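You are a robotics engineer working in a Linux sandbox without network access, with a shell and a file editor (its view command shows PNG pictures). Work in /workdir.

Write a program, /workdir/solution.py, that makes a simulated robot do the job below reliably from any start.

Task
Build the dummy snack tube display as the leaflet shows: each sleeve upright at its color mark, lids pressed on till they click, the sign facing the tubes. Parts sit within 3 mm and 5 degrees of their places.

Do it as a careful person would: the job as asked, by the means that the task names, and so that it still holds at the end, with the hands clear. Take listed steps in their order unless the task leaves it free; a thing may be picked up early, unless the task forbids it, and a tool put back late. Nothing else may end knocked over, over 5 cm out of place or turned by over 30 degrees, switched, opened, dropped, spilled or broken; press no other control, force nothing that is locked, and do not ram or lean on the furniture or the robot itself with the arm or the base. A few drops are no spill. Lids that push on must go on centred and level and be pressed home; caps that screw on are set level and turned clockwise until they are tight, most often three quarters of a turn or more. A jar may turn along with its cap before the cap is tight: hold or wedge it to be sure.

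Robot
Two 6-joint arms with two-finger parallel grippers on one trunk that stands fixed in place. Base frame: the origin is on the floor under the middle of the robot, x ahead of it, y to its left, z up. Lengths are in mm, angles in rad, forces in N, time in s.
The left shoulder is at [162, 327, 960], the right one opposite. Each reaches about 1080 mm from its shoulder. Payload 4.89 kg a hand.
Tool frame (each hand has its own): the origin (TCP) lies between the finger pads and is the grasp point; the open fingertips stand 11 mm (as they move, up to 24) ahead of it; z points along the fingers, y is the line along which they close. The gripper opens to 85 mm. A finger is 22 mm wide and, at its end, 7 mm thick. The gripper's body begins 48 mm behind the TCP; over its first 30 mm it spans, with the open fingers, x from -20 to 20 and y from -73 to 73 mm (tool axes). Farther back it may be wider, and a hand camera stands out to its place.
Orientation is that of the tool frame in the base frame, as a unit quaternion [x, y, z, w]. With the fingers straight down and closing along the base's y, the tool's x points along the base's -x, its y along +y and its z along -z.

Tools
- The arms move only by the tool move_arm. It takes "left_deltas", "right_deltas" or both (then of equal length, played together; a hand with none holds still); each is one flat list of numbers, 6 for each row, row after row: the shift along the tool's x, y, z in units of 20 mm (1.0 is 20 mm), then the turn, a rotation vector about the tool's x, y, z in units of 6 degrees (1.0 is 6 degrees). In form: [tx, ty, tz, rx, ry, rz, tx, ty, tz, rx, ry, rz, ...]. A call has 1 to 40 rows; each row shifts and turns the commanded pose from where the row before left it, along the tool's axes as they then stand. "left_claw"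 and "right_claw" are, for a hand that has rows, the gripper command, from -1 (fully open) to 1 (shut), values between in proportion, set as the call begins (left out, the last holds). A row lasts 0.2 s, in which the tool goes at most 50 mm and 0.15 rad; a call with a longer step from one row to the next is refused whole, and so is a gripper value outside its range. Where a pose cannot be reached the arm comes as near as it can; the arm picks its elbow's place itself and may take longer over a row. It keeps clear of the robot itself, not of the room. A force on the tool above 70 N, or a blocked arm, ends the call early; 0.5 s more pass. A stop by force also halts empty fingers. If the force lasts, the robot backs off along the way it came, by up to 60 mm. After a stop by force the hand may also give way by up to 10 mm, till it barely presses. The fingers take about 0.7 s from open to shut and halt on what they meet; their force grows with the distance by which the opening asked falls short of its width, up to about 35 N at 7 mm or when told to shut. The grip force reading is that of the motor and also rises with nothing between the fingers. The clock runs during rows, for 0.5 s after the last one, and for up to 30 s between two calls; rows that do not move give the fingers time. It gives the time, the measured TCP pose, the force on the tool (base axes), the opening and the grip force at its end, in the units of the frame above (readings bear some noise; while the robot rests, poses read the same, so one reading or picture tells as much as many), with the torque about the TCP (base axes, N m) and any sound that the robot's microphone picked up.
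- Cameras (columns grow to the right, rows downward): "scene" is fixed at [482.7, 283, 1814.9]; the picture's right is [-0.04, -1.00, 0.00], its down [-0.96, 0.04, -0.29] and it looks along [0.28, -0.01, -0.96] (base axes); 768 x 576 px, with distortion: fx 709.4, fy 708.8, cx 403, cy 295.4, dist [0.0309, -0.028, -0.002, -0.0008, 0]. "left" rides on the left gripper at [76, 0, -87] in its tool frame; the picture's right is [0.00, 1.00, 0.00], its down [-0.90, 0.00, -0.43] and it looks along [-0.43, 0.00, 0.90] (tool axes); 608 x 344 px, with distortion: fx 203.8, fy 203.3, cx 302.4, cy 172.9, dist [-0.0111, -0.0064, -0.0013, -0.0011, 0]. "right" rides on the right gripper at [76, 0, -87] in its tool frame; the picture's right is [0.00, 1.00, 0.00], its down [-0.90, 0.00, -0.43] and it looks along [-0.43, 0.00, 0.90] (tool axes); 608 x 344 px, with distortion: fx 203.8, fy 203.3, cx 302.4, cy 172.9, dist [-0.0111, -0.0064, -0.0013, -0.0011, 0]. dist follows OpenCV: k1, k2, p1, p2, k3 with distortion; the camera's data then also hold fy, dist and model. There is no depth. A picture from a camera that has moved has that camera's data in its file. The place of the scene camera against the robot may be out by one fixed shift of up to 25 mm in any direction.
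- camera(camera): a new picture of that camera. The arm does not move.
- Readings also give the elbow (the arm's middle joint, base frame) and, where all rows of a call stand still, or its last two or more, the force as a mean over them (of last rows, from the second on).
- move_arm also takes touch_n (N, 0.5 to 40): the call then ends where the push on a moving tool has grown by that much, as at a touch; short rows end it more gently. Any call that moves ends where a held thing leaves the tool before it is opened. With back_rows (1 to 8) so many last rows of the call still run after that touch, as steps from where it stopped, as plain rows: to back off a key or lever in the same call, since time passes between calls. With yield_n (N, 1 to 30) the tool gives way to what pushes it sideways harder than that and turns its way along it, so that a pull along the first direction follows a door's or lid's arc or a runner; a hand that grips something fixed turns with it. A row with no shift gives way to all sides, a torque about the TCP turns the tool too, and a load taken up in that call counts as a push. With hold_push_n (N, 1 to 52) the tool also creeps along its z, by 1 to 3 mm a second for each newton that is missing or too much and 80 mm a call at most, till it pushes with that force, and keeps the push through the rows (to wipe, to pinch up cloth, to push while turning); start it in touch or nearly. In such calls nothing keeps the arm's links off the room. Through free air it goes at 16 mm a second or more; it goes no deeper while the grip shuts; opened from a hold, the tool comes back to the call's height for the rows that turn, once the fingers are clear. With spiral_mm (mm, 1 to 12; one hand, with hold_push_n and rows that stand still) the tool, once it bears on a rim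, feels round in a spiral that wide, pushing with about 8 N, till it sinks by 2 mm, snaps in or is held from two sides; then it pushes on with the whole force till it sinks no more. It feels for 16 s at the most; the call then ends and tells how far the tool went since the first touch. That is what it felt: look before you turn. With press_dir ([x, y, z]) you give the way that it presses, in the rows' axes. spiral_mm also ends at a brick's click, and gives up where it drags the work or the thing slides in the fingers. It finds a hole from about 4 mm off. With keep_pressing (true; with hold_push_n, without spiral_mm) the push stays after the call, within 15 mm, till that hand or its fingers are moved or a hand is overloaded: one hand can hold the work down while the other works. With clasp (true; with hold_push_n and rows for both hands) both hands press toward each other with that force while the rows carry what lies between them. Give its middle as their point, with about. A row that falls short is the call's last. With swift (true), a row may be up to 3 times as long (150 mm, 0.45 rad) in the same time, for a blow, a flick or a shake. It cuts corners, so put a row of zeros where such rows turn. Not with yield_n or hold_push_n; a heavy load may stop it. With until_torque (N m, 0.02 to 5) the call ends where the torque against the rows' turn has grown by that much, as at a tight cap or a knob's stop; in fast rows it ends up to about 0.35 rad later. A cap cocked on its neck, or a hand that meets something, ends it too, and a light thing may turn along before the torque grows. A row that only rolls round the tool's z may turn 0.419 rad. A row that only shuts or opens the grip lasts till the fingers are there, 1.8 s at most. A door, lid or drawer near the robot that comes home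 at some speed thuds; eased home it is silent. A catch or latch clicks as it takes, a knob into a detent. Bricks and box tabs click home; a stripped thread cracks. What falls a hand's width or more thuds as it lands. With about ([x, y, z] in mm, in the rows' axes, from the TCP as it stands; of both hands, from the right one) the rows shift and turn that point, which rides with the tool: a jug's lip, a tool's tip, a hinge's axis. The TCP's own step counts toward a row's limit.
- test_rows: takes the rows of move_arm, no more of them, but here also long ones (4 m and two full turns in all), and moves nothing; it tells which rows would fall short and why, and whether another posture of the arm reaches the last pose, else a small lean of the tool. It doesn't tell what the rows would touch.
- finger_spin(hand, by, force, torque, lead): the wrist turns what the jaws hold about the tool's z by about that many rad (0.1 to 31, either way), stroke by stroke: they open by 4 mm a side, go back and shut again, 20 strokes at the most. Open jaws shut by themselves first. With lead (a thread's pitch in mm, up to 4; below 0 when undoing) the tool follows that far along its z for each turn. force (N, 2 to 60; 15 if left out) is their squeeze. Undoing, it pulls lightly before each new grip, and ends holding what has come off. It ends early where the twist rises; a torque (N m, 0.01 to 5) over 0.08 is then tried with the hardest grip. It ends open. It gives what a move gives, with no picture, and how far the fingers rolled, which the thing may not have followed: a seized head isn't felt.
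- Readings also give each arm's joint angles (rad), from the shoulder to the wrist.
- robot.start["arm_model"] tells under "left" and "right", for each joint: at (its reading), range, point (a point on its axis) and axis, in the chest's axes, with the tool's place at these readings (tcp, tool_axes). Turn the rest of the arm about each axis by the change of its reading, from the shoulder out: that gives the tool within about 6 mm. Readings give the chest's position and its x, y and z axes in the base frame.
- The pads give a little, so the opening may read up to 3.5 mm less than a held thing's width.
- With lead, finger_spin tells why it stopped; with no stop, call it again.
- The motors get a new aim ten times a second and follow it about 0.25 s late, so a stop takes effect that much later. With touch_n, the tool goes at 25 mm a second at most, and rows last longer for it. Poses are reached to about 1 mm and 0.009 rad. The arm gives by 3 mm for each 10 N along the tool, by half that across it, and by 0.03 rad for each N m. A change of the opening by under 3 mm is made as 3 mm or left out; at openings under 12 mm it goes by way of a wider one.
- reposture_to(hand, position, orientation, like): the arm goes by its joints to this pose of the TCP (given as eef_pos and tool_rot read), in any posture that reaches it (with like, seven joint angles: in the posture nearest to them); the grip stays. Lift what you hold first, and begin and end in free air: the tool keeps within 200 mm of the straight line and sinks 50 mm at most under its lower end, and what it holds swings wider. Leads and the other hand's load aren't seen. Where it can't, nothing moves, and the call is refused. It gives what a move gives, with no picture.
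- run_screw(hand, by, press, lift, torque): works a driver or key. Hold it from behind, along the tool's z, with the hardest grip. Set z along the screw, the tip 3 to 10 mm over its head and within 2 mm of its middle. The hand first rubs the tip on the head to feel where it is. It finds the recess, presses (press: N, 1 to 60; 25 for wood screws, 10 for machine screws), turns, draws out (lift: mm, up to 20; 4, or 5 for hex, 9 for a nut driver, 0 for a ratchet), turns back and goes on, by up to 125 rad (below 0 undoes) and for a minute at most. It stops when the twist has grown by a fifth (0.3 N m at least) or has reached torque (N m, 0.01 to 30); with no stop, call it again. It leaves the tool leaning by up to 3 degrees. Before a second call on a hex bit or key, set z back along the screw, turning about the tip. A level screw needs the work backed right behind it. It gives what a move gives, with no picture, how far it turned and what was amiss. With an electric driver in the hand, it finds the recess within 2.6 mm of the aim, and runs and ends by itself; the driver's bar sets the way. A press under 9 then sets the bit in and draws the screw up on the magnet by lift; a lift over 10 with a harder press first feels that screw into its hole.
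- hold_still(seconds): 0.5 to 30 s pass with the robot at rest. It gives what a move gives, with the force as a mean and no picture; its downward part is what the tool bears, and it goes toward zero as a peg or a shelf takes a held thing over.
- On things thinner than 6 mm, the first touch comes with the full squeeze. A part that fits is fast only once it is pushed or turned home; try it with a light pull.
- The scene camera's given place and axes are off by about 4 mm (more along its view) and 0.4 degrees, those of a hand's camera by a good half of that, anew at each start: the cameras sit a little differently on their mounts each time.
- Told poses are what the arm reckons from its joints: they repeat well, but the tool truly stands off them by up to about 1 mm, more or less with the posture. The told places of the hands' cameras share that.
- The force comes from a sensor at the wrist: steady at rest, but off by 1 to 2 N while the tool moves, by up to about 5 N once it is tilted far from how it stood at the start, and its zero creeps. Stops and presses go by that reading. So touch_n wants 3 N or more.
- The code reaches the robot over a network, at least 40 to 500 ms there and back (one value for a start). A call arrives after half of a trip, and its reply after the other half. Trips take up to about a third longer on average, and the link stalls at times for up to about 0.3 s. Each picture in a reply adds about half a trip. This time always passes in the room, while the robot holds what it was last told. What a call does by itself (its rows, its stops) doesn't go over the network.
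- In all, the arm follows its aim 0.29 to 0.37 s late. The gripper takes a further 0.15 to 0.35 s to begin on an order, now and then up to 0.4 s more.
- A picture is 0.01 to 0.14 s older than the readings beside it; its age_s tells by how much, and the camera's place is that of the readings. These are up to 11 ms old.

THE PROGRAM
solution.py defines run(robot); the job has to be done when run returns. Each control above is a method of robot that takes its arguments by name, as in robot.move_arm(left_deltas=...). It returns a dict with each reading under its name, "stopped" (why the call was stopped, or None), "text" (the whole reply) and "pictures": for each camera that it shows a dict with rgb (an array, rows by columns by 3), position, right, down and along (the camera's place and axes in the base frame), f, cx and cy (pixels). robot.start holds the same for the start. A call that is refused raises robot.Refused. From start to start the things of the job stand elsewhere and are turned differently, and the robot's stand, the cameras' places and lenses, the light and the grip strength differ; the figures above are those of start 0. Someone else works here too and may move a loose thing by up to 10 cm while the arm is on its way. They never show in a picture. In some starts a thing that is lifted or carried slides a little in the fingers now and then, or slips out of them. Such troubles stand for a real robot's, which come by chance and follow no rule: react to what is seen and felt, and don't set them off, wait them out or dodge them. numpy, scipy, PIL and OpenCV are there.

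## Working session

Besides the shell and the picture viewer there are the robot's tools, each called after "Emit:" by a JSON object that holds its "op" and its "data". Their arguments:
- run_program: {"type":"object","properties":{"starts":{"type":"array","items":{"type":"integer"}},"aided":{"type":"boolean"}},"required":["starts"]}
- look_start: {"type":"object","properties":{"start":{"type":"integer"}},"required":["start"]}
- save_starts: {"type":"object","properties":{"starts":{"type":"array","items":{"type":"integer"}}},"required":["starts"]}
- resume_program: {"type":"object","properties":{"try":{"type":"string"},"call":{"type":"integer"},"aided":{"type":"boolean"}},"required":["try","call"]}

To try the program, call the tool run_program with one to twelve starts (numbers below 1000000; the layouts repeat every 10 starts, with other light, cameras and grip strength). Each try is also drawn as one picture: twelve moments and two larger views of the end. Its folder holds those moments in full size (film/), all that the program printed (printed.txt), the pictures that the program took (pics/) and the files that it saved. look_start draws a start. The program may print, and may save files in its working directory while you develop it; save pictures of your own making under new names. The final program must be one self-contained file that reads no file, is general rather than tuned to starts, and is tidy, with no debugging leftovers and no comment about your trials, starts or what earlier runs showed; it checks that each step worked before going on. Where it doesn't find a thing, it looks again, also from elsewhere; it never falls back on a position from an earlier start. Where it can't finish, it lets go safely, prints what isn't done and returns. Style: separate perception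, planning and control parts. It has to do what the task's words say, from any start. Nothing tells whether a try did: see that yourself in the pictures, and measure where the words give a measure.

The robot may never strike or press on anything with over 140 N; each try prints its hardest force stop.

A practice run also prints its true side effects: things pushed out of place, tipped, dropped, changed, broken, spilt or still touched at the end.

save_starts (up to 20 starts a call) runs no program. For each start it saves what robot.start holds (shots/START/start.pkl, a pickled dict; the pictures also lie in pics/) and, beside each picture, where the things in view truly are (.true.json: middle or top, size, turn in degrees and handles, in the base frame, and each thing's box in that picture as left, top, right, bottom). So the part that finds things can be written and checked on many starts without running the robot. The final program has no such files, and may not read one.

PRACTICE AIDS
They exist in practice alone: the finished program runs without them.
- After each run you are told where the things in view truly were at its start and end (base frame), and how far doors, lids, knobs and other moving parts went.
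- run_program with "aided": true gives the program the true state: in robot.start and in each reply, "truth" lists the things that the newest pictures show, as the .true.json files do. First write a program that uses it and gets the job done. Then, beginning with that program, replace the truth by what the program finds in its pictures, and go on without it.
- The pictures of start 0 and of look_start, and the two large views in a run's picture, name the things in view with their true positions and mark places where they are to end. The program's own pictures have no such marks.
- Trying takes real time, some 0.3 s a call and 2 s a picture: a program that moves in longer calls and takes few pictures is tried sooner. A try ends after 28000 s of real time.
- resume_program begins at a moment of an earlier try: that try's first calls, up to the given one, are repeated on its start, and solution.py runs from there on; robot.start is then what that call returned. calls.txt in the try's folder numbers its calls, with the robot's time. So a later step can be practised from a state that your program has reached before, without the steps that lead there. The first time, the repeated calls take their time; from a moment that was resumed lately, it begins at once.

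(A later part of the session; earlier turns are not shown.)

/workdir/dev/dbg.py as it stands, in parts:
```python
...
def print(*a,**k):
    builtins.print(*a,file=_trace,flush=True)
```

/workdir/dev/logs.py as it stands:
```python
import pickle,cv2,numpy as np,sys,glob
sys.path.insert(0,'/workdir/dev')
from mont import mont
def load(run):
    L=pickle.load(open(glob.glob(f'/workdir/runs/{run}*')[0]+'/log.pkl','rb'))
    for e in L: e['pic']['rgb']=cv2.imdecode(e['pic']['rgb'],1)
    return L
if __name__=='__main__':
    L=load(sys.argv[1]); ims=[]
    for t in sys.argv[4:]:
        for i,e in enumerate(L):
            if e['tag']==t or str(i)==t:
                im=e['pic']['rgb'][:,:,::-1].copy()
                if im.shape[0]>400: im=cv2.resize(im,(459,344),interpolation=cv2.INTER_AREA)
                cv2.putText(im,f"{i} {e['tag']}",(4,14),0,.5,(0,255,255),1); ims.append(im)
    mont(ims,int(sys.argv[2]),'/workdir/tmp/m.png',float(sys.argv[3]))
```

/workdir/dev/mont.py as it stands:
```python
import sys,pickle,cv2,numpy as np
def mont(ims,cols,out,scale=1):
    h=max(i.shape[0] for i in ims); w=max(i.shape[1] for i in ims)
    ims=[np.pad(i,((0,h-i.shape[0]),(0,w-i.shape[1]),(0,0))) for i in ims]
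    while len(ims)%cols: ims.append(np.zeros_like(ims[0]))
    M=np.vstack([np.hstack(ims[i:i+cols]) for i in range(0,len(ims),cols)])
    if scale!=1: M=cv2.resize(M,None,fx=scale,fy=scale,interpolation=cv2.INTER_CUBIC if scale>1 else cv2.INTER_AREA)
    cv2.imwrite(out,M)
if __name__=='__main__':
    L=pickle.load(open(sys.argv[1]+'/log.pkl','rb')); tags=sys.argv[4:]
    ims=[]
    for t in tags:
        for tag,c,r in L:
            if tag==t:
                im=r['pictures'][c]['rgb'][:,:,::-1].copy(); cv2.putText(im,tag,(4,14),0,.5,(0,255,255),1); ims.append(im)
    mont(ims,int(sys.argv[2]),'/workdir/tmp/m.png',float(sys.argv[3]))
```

```bash
cd /workdir; python -c "
import sys; sys.path.insert(0,'dev')
from mont import mont
import cv2
ims=[cv2.imread(f'shots/{s}/pics/000_scene.png') for s in range(0,6)]
mont(ims,3,'tmp/a.png',0.85)
ims=[cv2.imread(f'shots/{s}/pics/000_scene.png') for s in range(6,12)]
mont(ims,3,'tmp/b.png',0.85)
"; cat shots/1/pics/000_scene.true.json | head -c 2500; python dev/logs.py 008_start1/ 3 1 cal 2>&1 | tail -1
```

```text
{"time_s": 0.0, "things": [{"name": "display stand", "centre": [766.0, 323.0, 751.0], "size": [270.0, 120.0, 23.0], "yaw": 139.0, "tilt": 0, "foot_top_z": [740.0, 763.0], "box": [289, 216, 446, 403]}, {"name": "ballast weight", "centre": [652.0, 117.0, 754.0], "size": [54.0, 54.0, 29.0], "yaw": -93.0, "tilt": 0, "foot_top_z": [740.0, 769.0], "box": [495, 340, 531, 375]}, {"name": "wooden core", "centre": [744.0, 671.0, 781.0], "size": [48.0, 48.0, 83.0], "yaw": 74.0, "tilt": 0, "foot_top_z": [740.0, 823.0], "box": [117, 338, 165, 376]}, {"name": "green sleeve", "centre": [775.0, 570.0, 783.0], "size": [54.0, 54.0, 86.0], "yaw": 13.0, "tilt": 0, "foot_top_z": [740.0, 826.0], "box": [181, 302, 230, 347]}, {"name": "ballast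 weight", "centre": [967.0, 257.0, 754.0], "size": [54.0, 54.0, 29.0], "yaw": 4.0, "tilt": 0, "foot_top_z": [740.0, 769.0], "box": [373, 165, 406, 199]}, {"name": "wooden core", "centre": [856.0, 672.0, 781.0], "size": [48.0, 48.0, 83.0], "yaw": 107.0, "tilt": 0, "foot_top_z": [740.0, 823.0], "box": [108, 264, 157, 305]}, {"name": "pink sleeve", "centre": [954.0, 567.0, 783.0], "size": [54.0, 54.0, 86.0], "yaw": 56.0, "tilt": 0, "foot_top_z": [740.0, 826.0], "box": [169, 187, 217, 238]}, {"name": "ballast weight", "centre": [981.0, 132.0, 754.0], "size": [54.0, 54.0, 29.0], "yaw": 146.0, "tilt": 0, "foot_top_z": [740.0, 769.0], "box": [447, 145, 481, 178]}, {"name": "wooden core", "centre": [981.0, 396.0, 781.0], "size": [48.0, 48.0, 83.0], "yaw": 44.0, "tilt": 0, "foot_top_z": [740.0, 823.0], "box": [282, 156, 319, 203]}, {"name": "blue sleeve", "centre": [690.0, 515.0, 783.0], "size": [54.0, 54.0, 86.0], "yaw": 151.0, "tilt": 0, "foot_top_z": [740.0, 826.0], "box": [225, 353, 273, 395]}, {"name": "display sign", "centre": [877.0, -129.0, 835.0], "size": [200.0, 3.0, 180.0], "yaw": -172.0, "tilt": 2, "foot_top_z": [745.0, 925.0], "box": [610, 89, 703, 253]}, {"name": "tube lid", "centre": [745.0, -54.0, 747.0], "size": [59.0, 59.0, 15.0], "yaw": 19.0, "tilt": 0, "foot_top_z": [740.0, 755.0], "box": [587, 262, 628, 300]}, {"name": "tube lid", "centre": [800.0, 105.0, 747.0], "size": [59.0, 59.0, 15.0], "yaw": -21.0, "tilt": 0, "foot_top_z": [740.0, 755.0], "box": [483, 245, 521, 284]}, {"name": "tube lid", "centre": [882.0, 6.0, 747.0], "size": [59.0, 59.0, 15.0], "yaw": -92.0, "tilt": 0, "foot_top_z": [740.0, 755.0], "box": [533, 187, 572, 224]}]}FileNotFoundError: [Errno 2] No such file or directory: '/workdir/runs/008_start1/film/log.pkl'
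```

View /workdir/tmp/a.png

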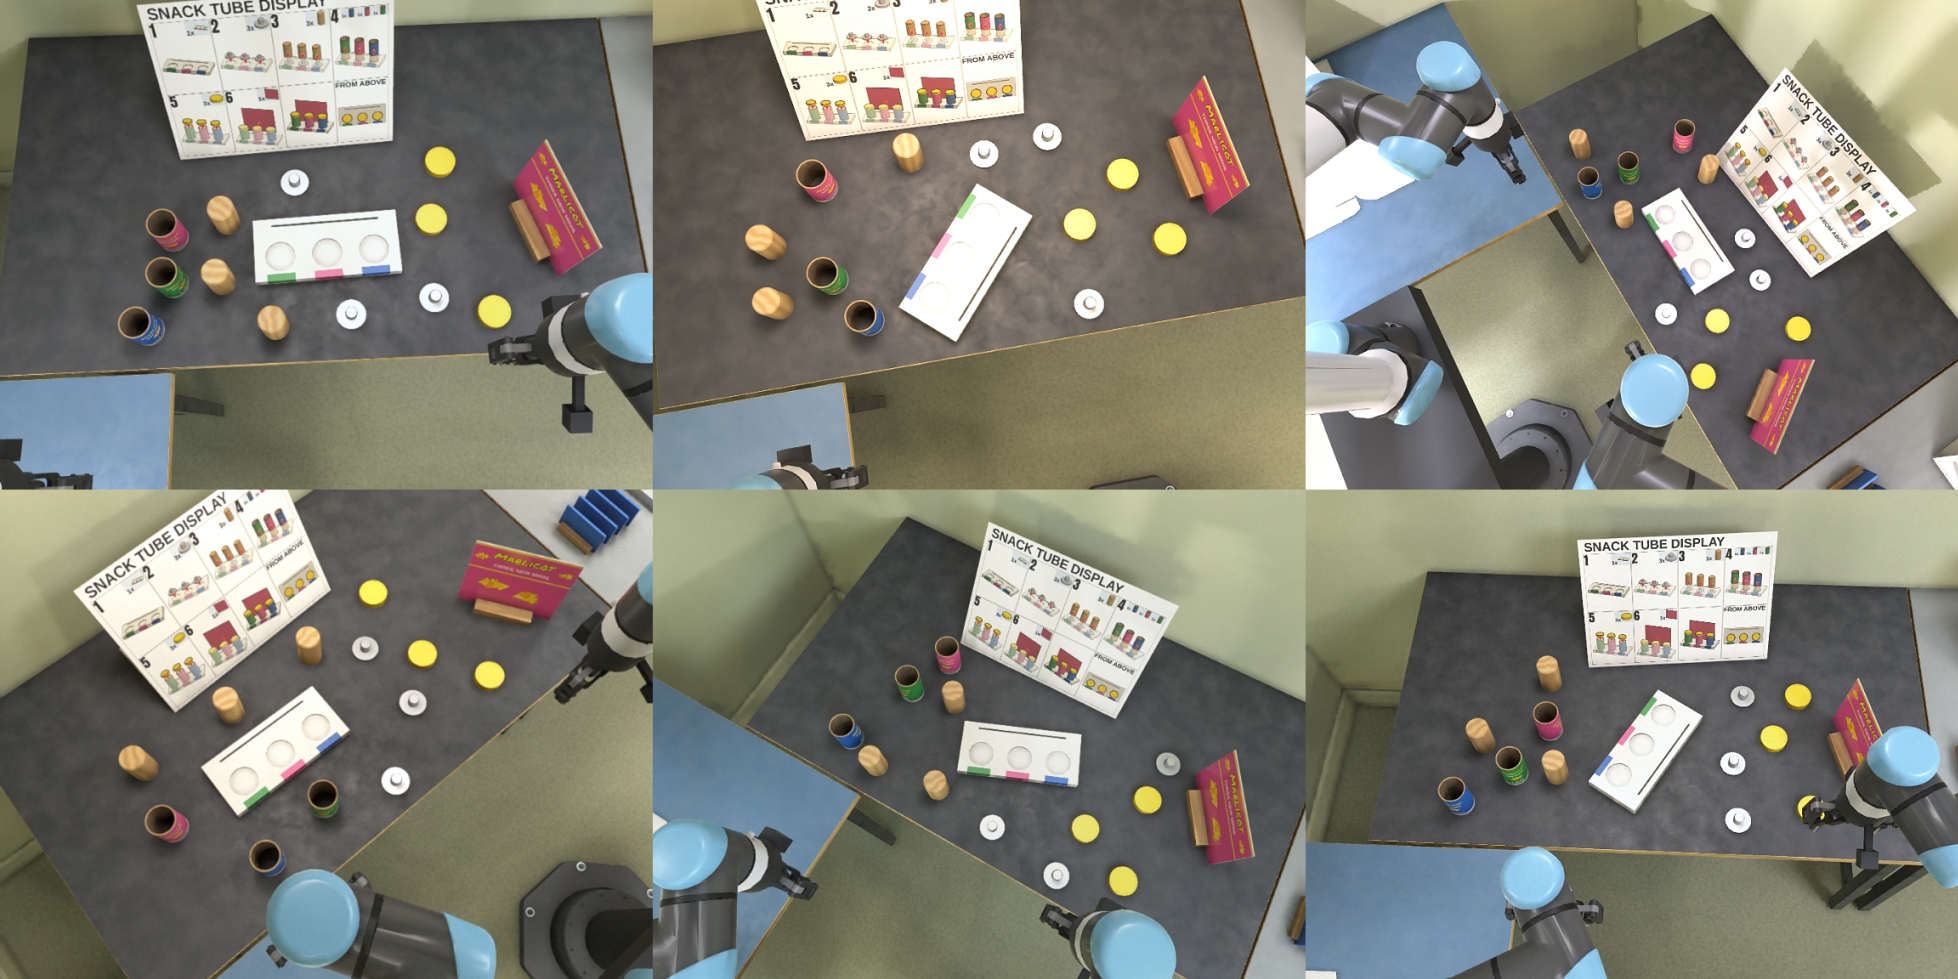

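View /workdir/tmp/b.png

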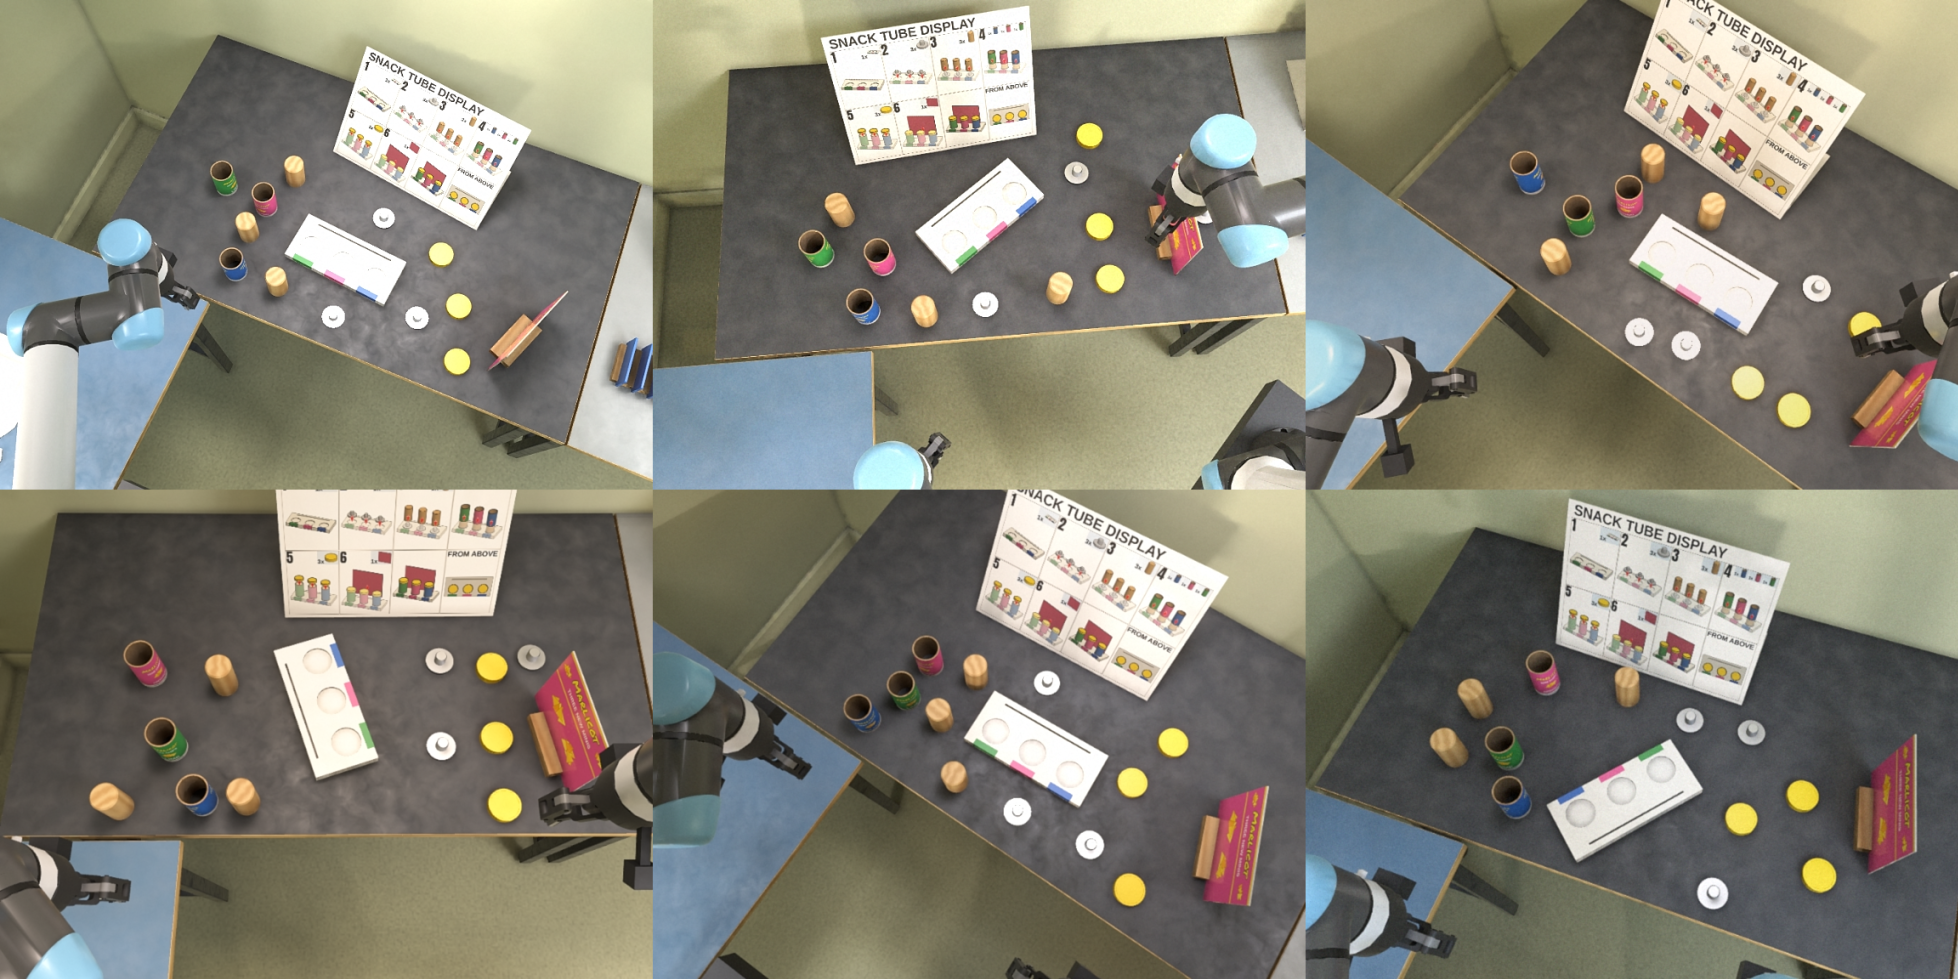

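```bash
cd /workdir; sed -i "s#glob.glob(f'/workdir/runs/{run}\*')\[0\]#sorted(glob.glob(f'/workdir/runs/{run}*'))[0]#" dev/logs.py; python - <<'E'
import sys; sys.path.insert(0,'dev')
from logs import load
L=load('008_start3')
print([(i,e['tag']) for i,e in enumerate(L)])
print(L[1]['pic'].keys()); print({k:v for k,v in L[1]['pic'].items() if k!='rgb'})
E
python dev/logs.py 008_start3 3 1 cal
```

```text
[(0, 'parked'), (1, 'cal'), (2, 'cal'), (3, 'cal'), (4, 'cal'), (5, 'cal'), (6, 'cal'), (7, 'cal'), (8, 'pick_weight'), (9, 'around_weight'), (10, 'grip_weight'), (11, 'lift_weight'), (12, 'over_weight'), (13, 'after_weight'), (14, 'pick_weight'), (15, 'around_weight'), (16, 'grip_weight'), (17, 'lift_weight'), (18, 'over_weight'), (19, 'after_weight'), (20, 'pick_weight'), (21, 'around_weight'), (22, 'grip_weight'), (23, 'lift_weight'), (24, 'over_weight'), (25, 'after_weight'), (26, 'stage'), (27, 'pick_core'), (28, 'around_core'), (29, 'grip_core'), (30, 'lift_core'), (31, 'over_core'), (32, 'after_core'), (33, 'pick_core'), (34, 'around_core'), (35, 'grip_core'), (36, 'lift_core'), (37, 'over_core'), (38, 'after_core'), (39, 'pick_core'), (40, 'around_core'), (41, 'grip_core'), (42, 'lift_core'), (43, 'over_core'), (44, 'after_core'), (45, 'stage'), (46, 'pick_sleeve'), (47, 'around_sleeve'), (48, 'grip_sleeve'), (49, 'lift_sleeve'), (50, 'over_sleeve'), (51, 'after_sleeve'), (52, 'pick_sleeve'), (53, 'around_sleeve'), (54, 'grip_sleeve'), (55, 'lift_sleeve'), (56, 'over_sleeve'), (57, 'after_sleeve'), (58, 'pick_sleeve'), (59, 'around_sleeve'), (60, 'grip_sleeve'), (61, 'lift_sleeve'), (62, 'over_sleeve'), (63, 'after_sleeve'), (64, 'stage'), (65, 'pick_lid'), (66, 'around_lid'), (67, 'grip_lid'), (68, 'lift_lid'), (69, 'over_lid'), (70, 'touch_lid'), (71, 'after_lid'),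 (72, 'pressed'), (73, 'pick_lid'), (74, 'around_lid'), (75, 'grip_lid'), (76, 'lift_lid'), (77, 'over_lid'), (78, 'touch_lid'), (79, 'after_lid'), (80, 'pressed'), (81, 'pick_lid'), (82, 'around_lid'), (83, 'grip_lid'), (84, 'lift_lid'), (85, 'over_lid'), (86, 'touch_lid'), (87, 'after_lid'), (88, 'pressed'), (89, 'stage')]
dict_keys(['position', 'right', 'down', 'along', 'f', 'cx', 'cy', 'fy', 'dist', 'model', 'age_s', 'rgb'])
{'position': array([802.6, 445. , 999.3]), 'right': array([-2.860e-02,  9.996e-01,  5.000e-04]), 'down': array([0.902 , 0.0256, 0.4311]), 'along': array([ 0.4309,  0.0127, -0.9023]), 'f': 203.8, 'cx': 302.4, 'cy': 172.9, 'fy': 203.3, 'dist': array([-0.0111, -0.0064, -0.0013, -0.0011,  0.    ]), 'model': 'radial', 'age_s': 0.133}
```

View /workdir/tmp/m.png

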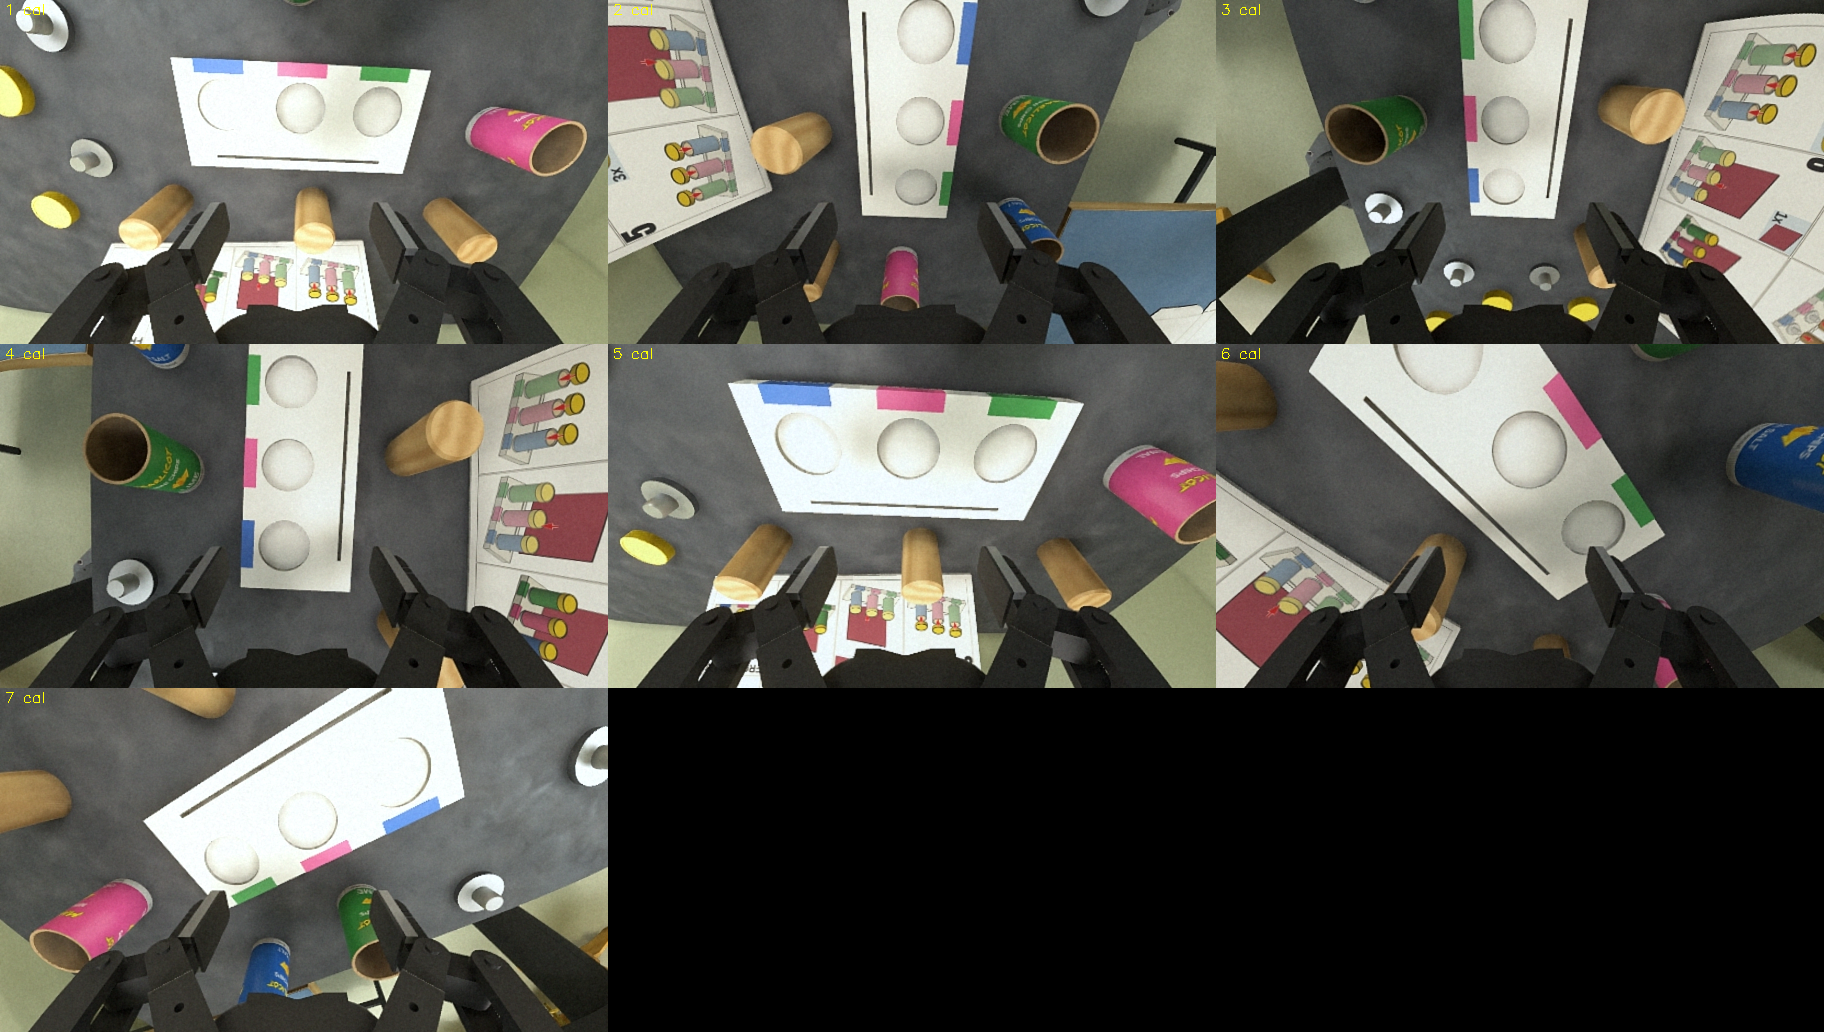

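```bash
cd /workdir; python dev/logs.py 008_start3 4 0.8 8 9 11 12 13 27 28 30 31 32 46 47 49 50 51 65 66 68 69 70 71 72 87 88
```

```text
(no output)
```

View /workdir/tmp/m.png

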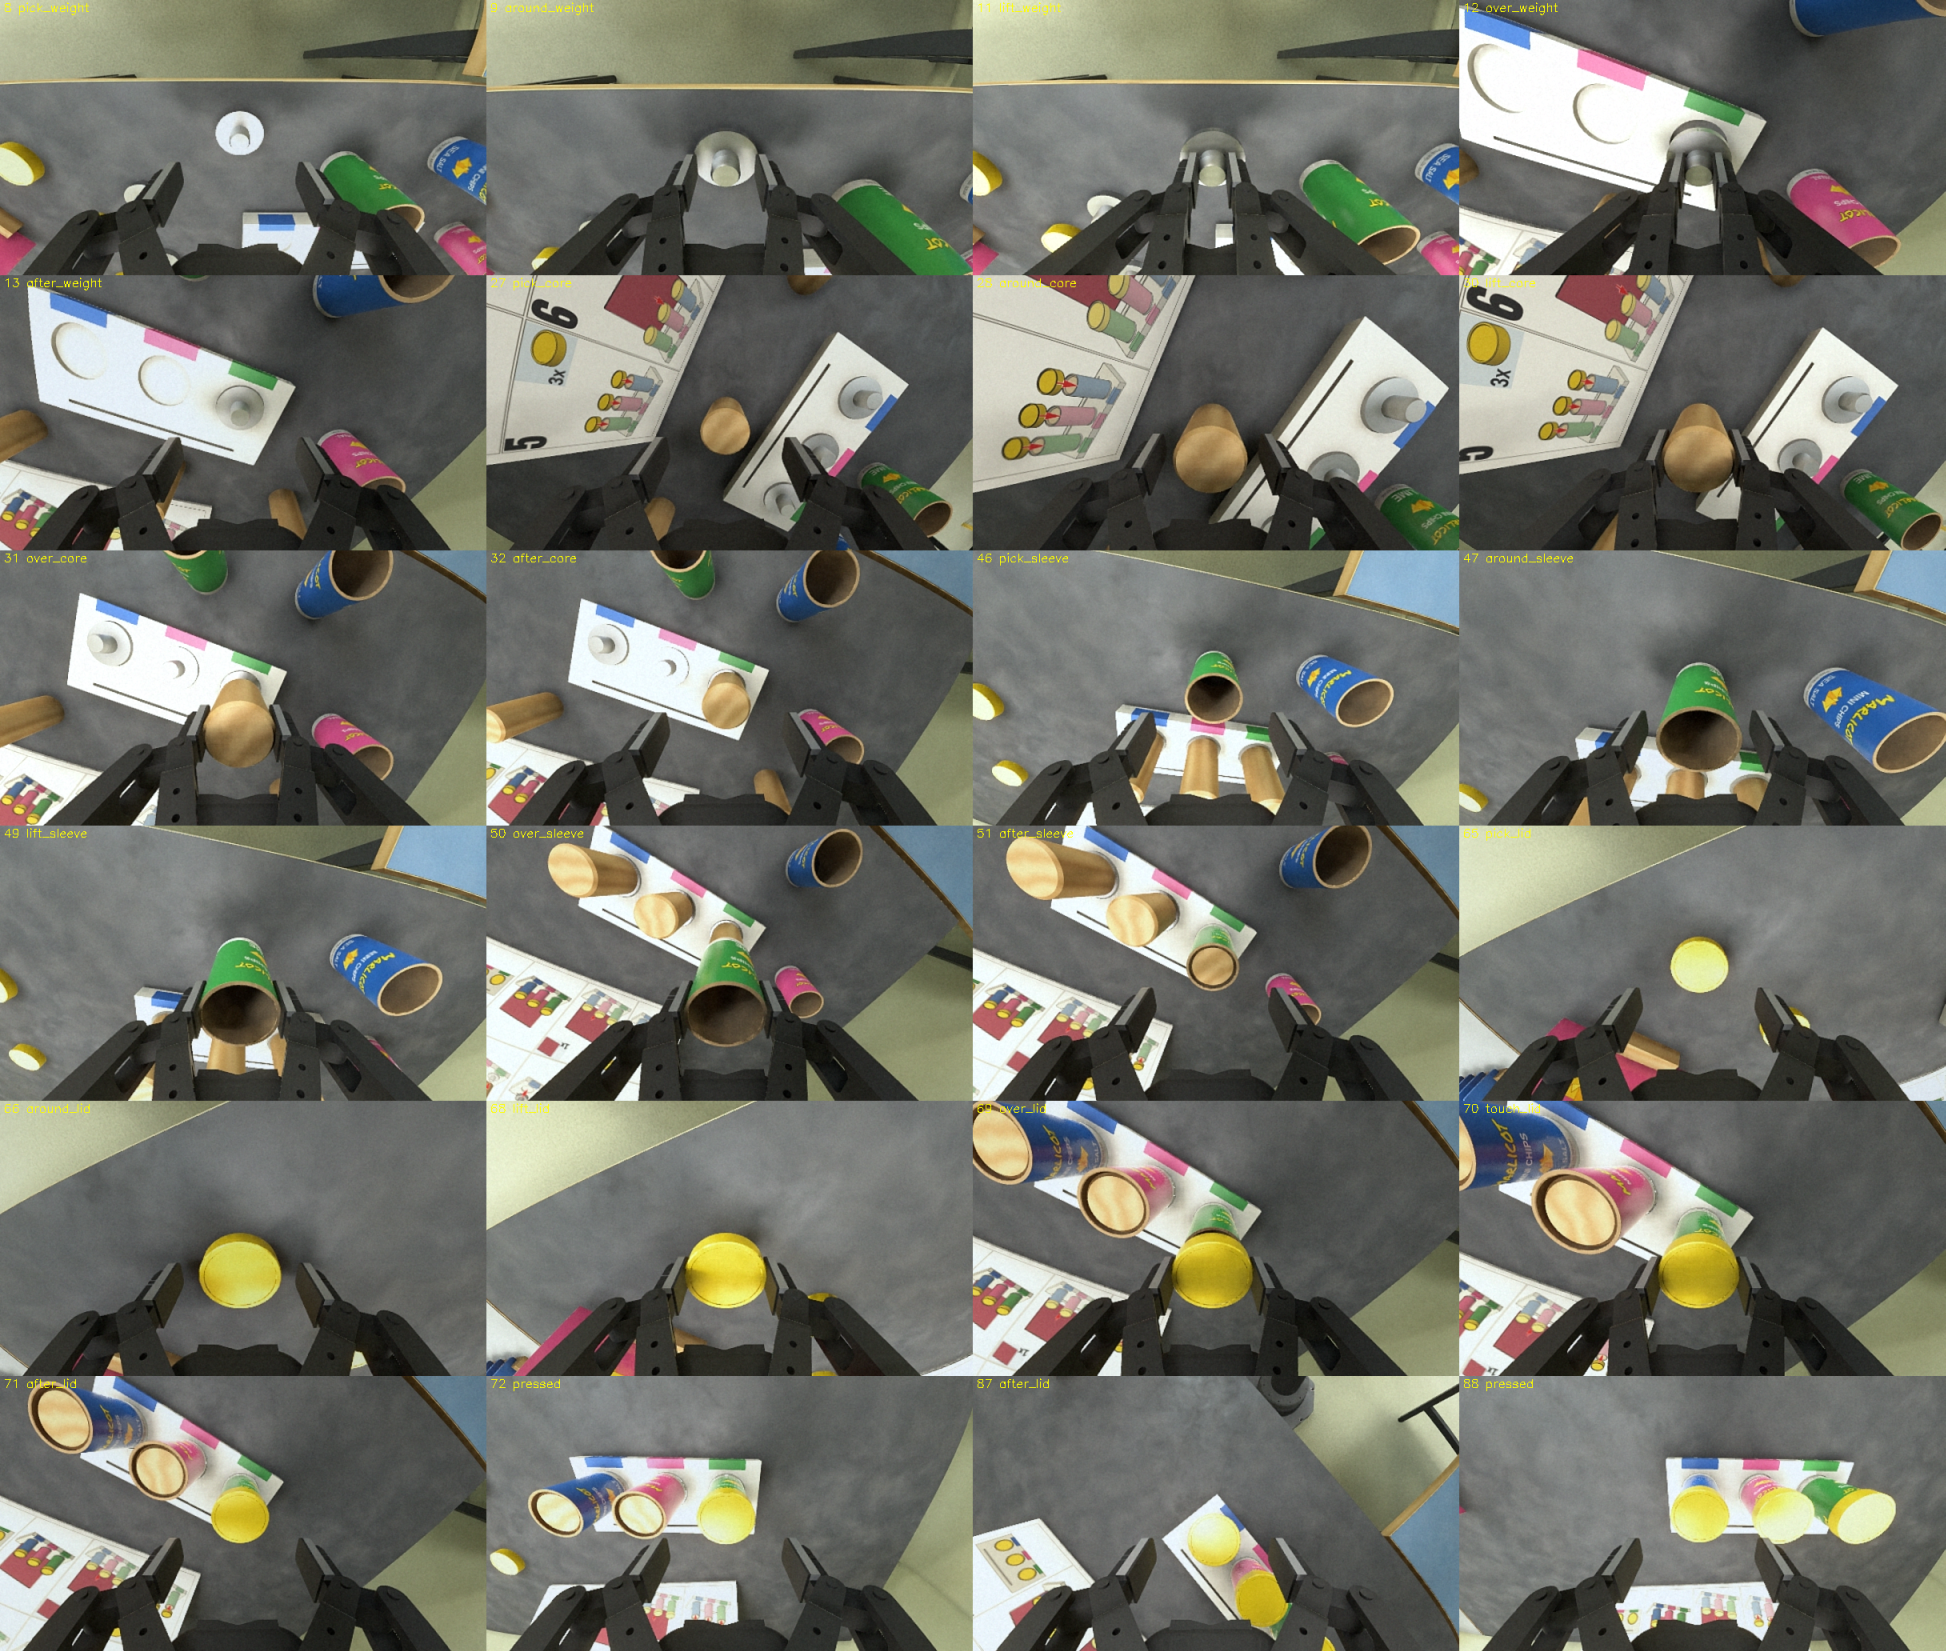

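```bash
cd /workdir; python - <<'E'
import sys; sys.path.insert(0,'dev')
from logs import load
from mont import mont
import cv2
L=load('008_start3'); ims=[]
for i in (9,12,13,30,32,49,50,51,68,69):
    im=L[i]['pic']['rgb'][105:285,225:385,::-1]
    ims.append(cv2.resize(im,None,fx=2.4,fy=2.4,interpolation=cv2.INTER_CUBIC))
mont(ims,5,'tmp/m.png')
E
grep -h "inhand" runs/008_*/trace.txt | awk '{print}' | sort | uniq -c | sort -k1 -n | python -c "
import sys,re
for l in sys.stdin:
    v=[float(x) for x in re.findall(r'-?\d+\.?\d*',l)][1:]
    if max(abs(v[0]),abs(v[2]))>1.3 or v[3]>1: print(l.strip())
"
```

```text
1    inhand [ 0.11  1.33 35.4 ] tilt 0
1    inhand [ 1.33  2.1  34.59] tilt 0
1    inhand [-0.56 -1.75 -5.44] tilt 10
1    inhand [-0.78  2.16 35.3 ] tilt 0
1    inhand [-1.49 -0.53  0.19] tilt 0
1    inhand [-1.57 -0.37  0.21] tilt 1
1    inhand [-3.35  0.65  1.32] tilt 1
1    inhand [1.57 0.58 0.24] tilt 0
```

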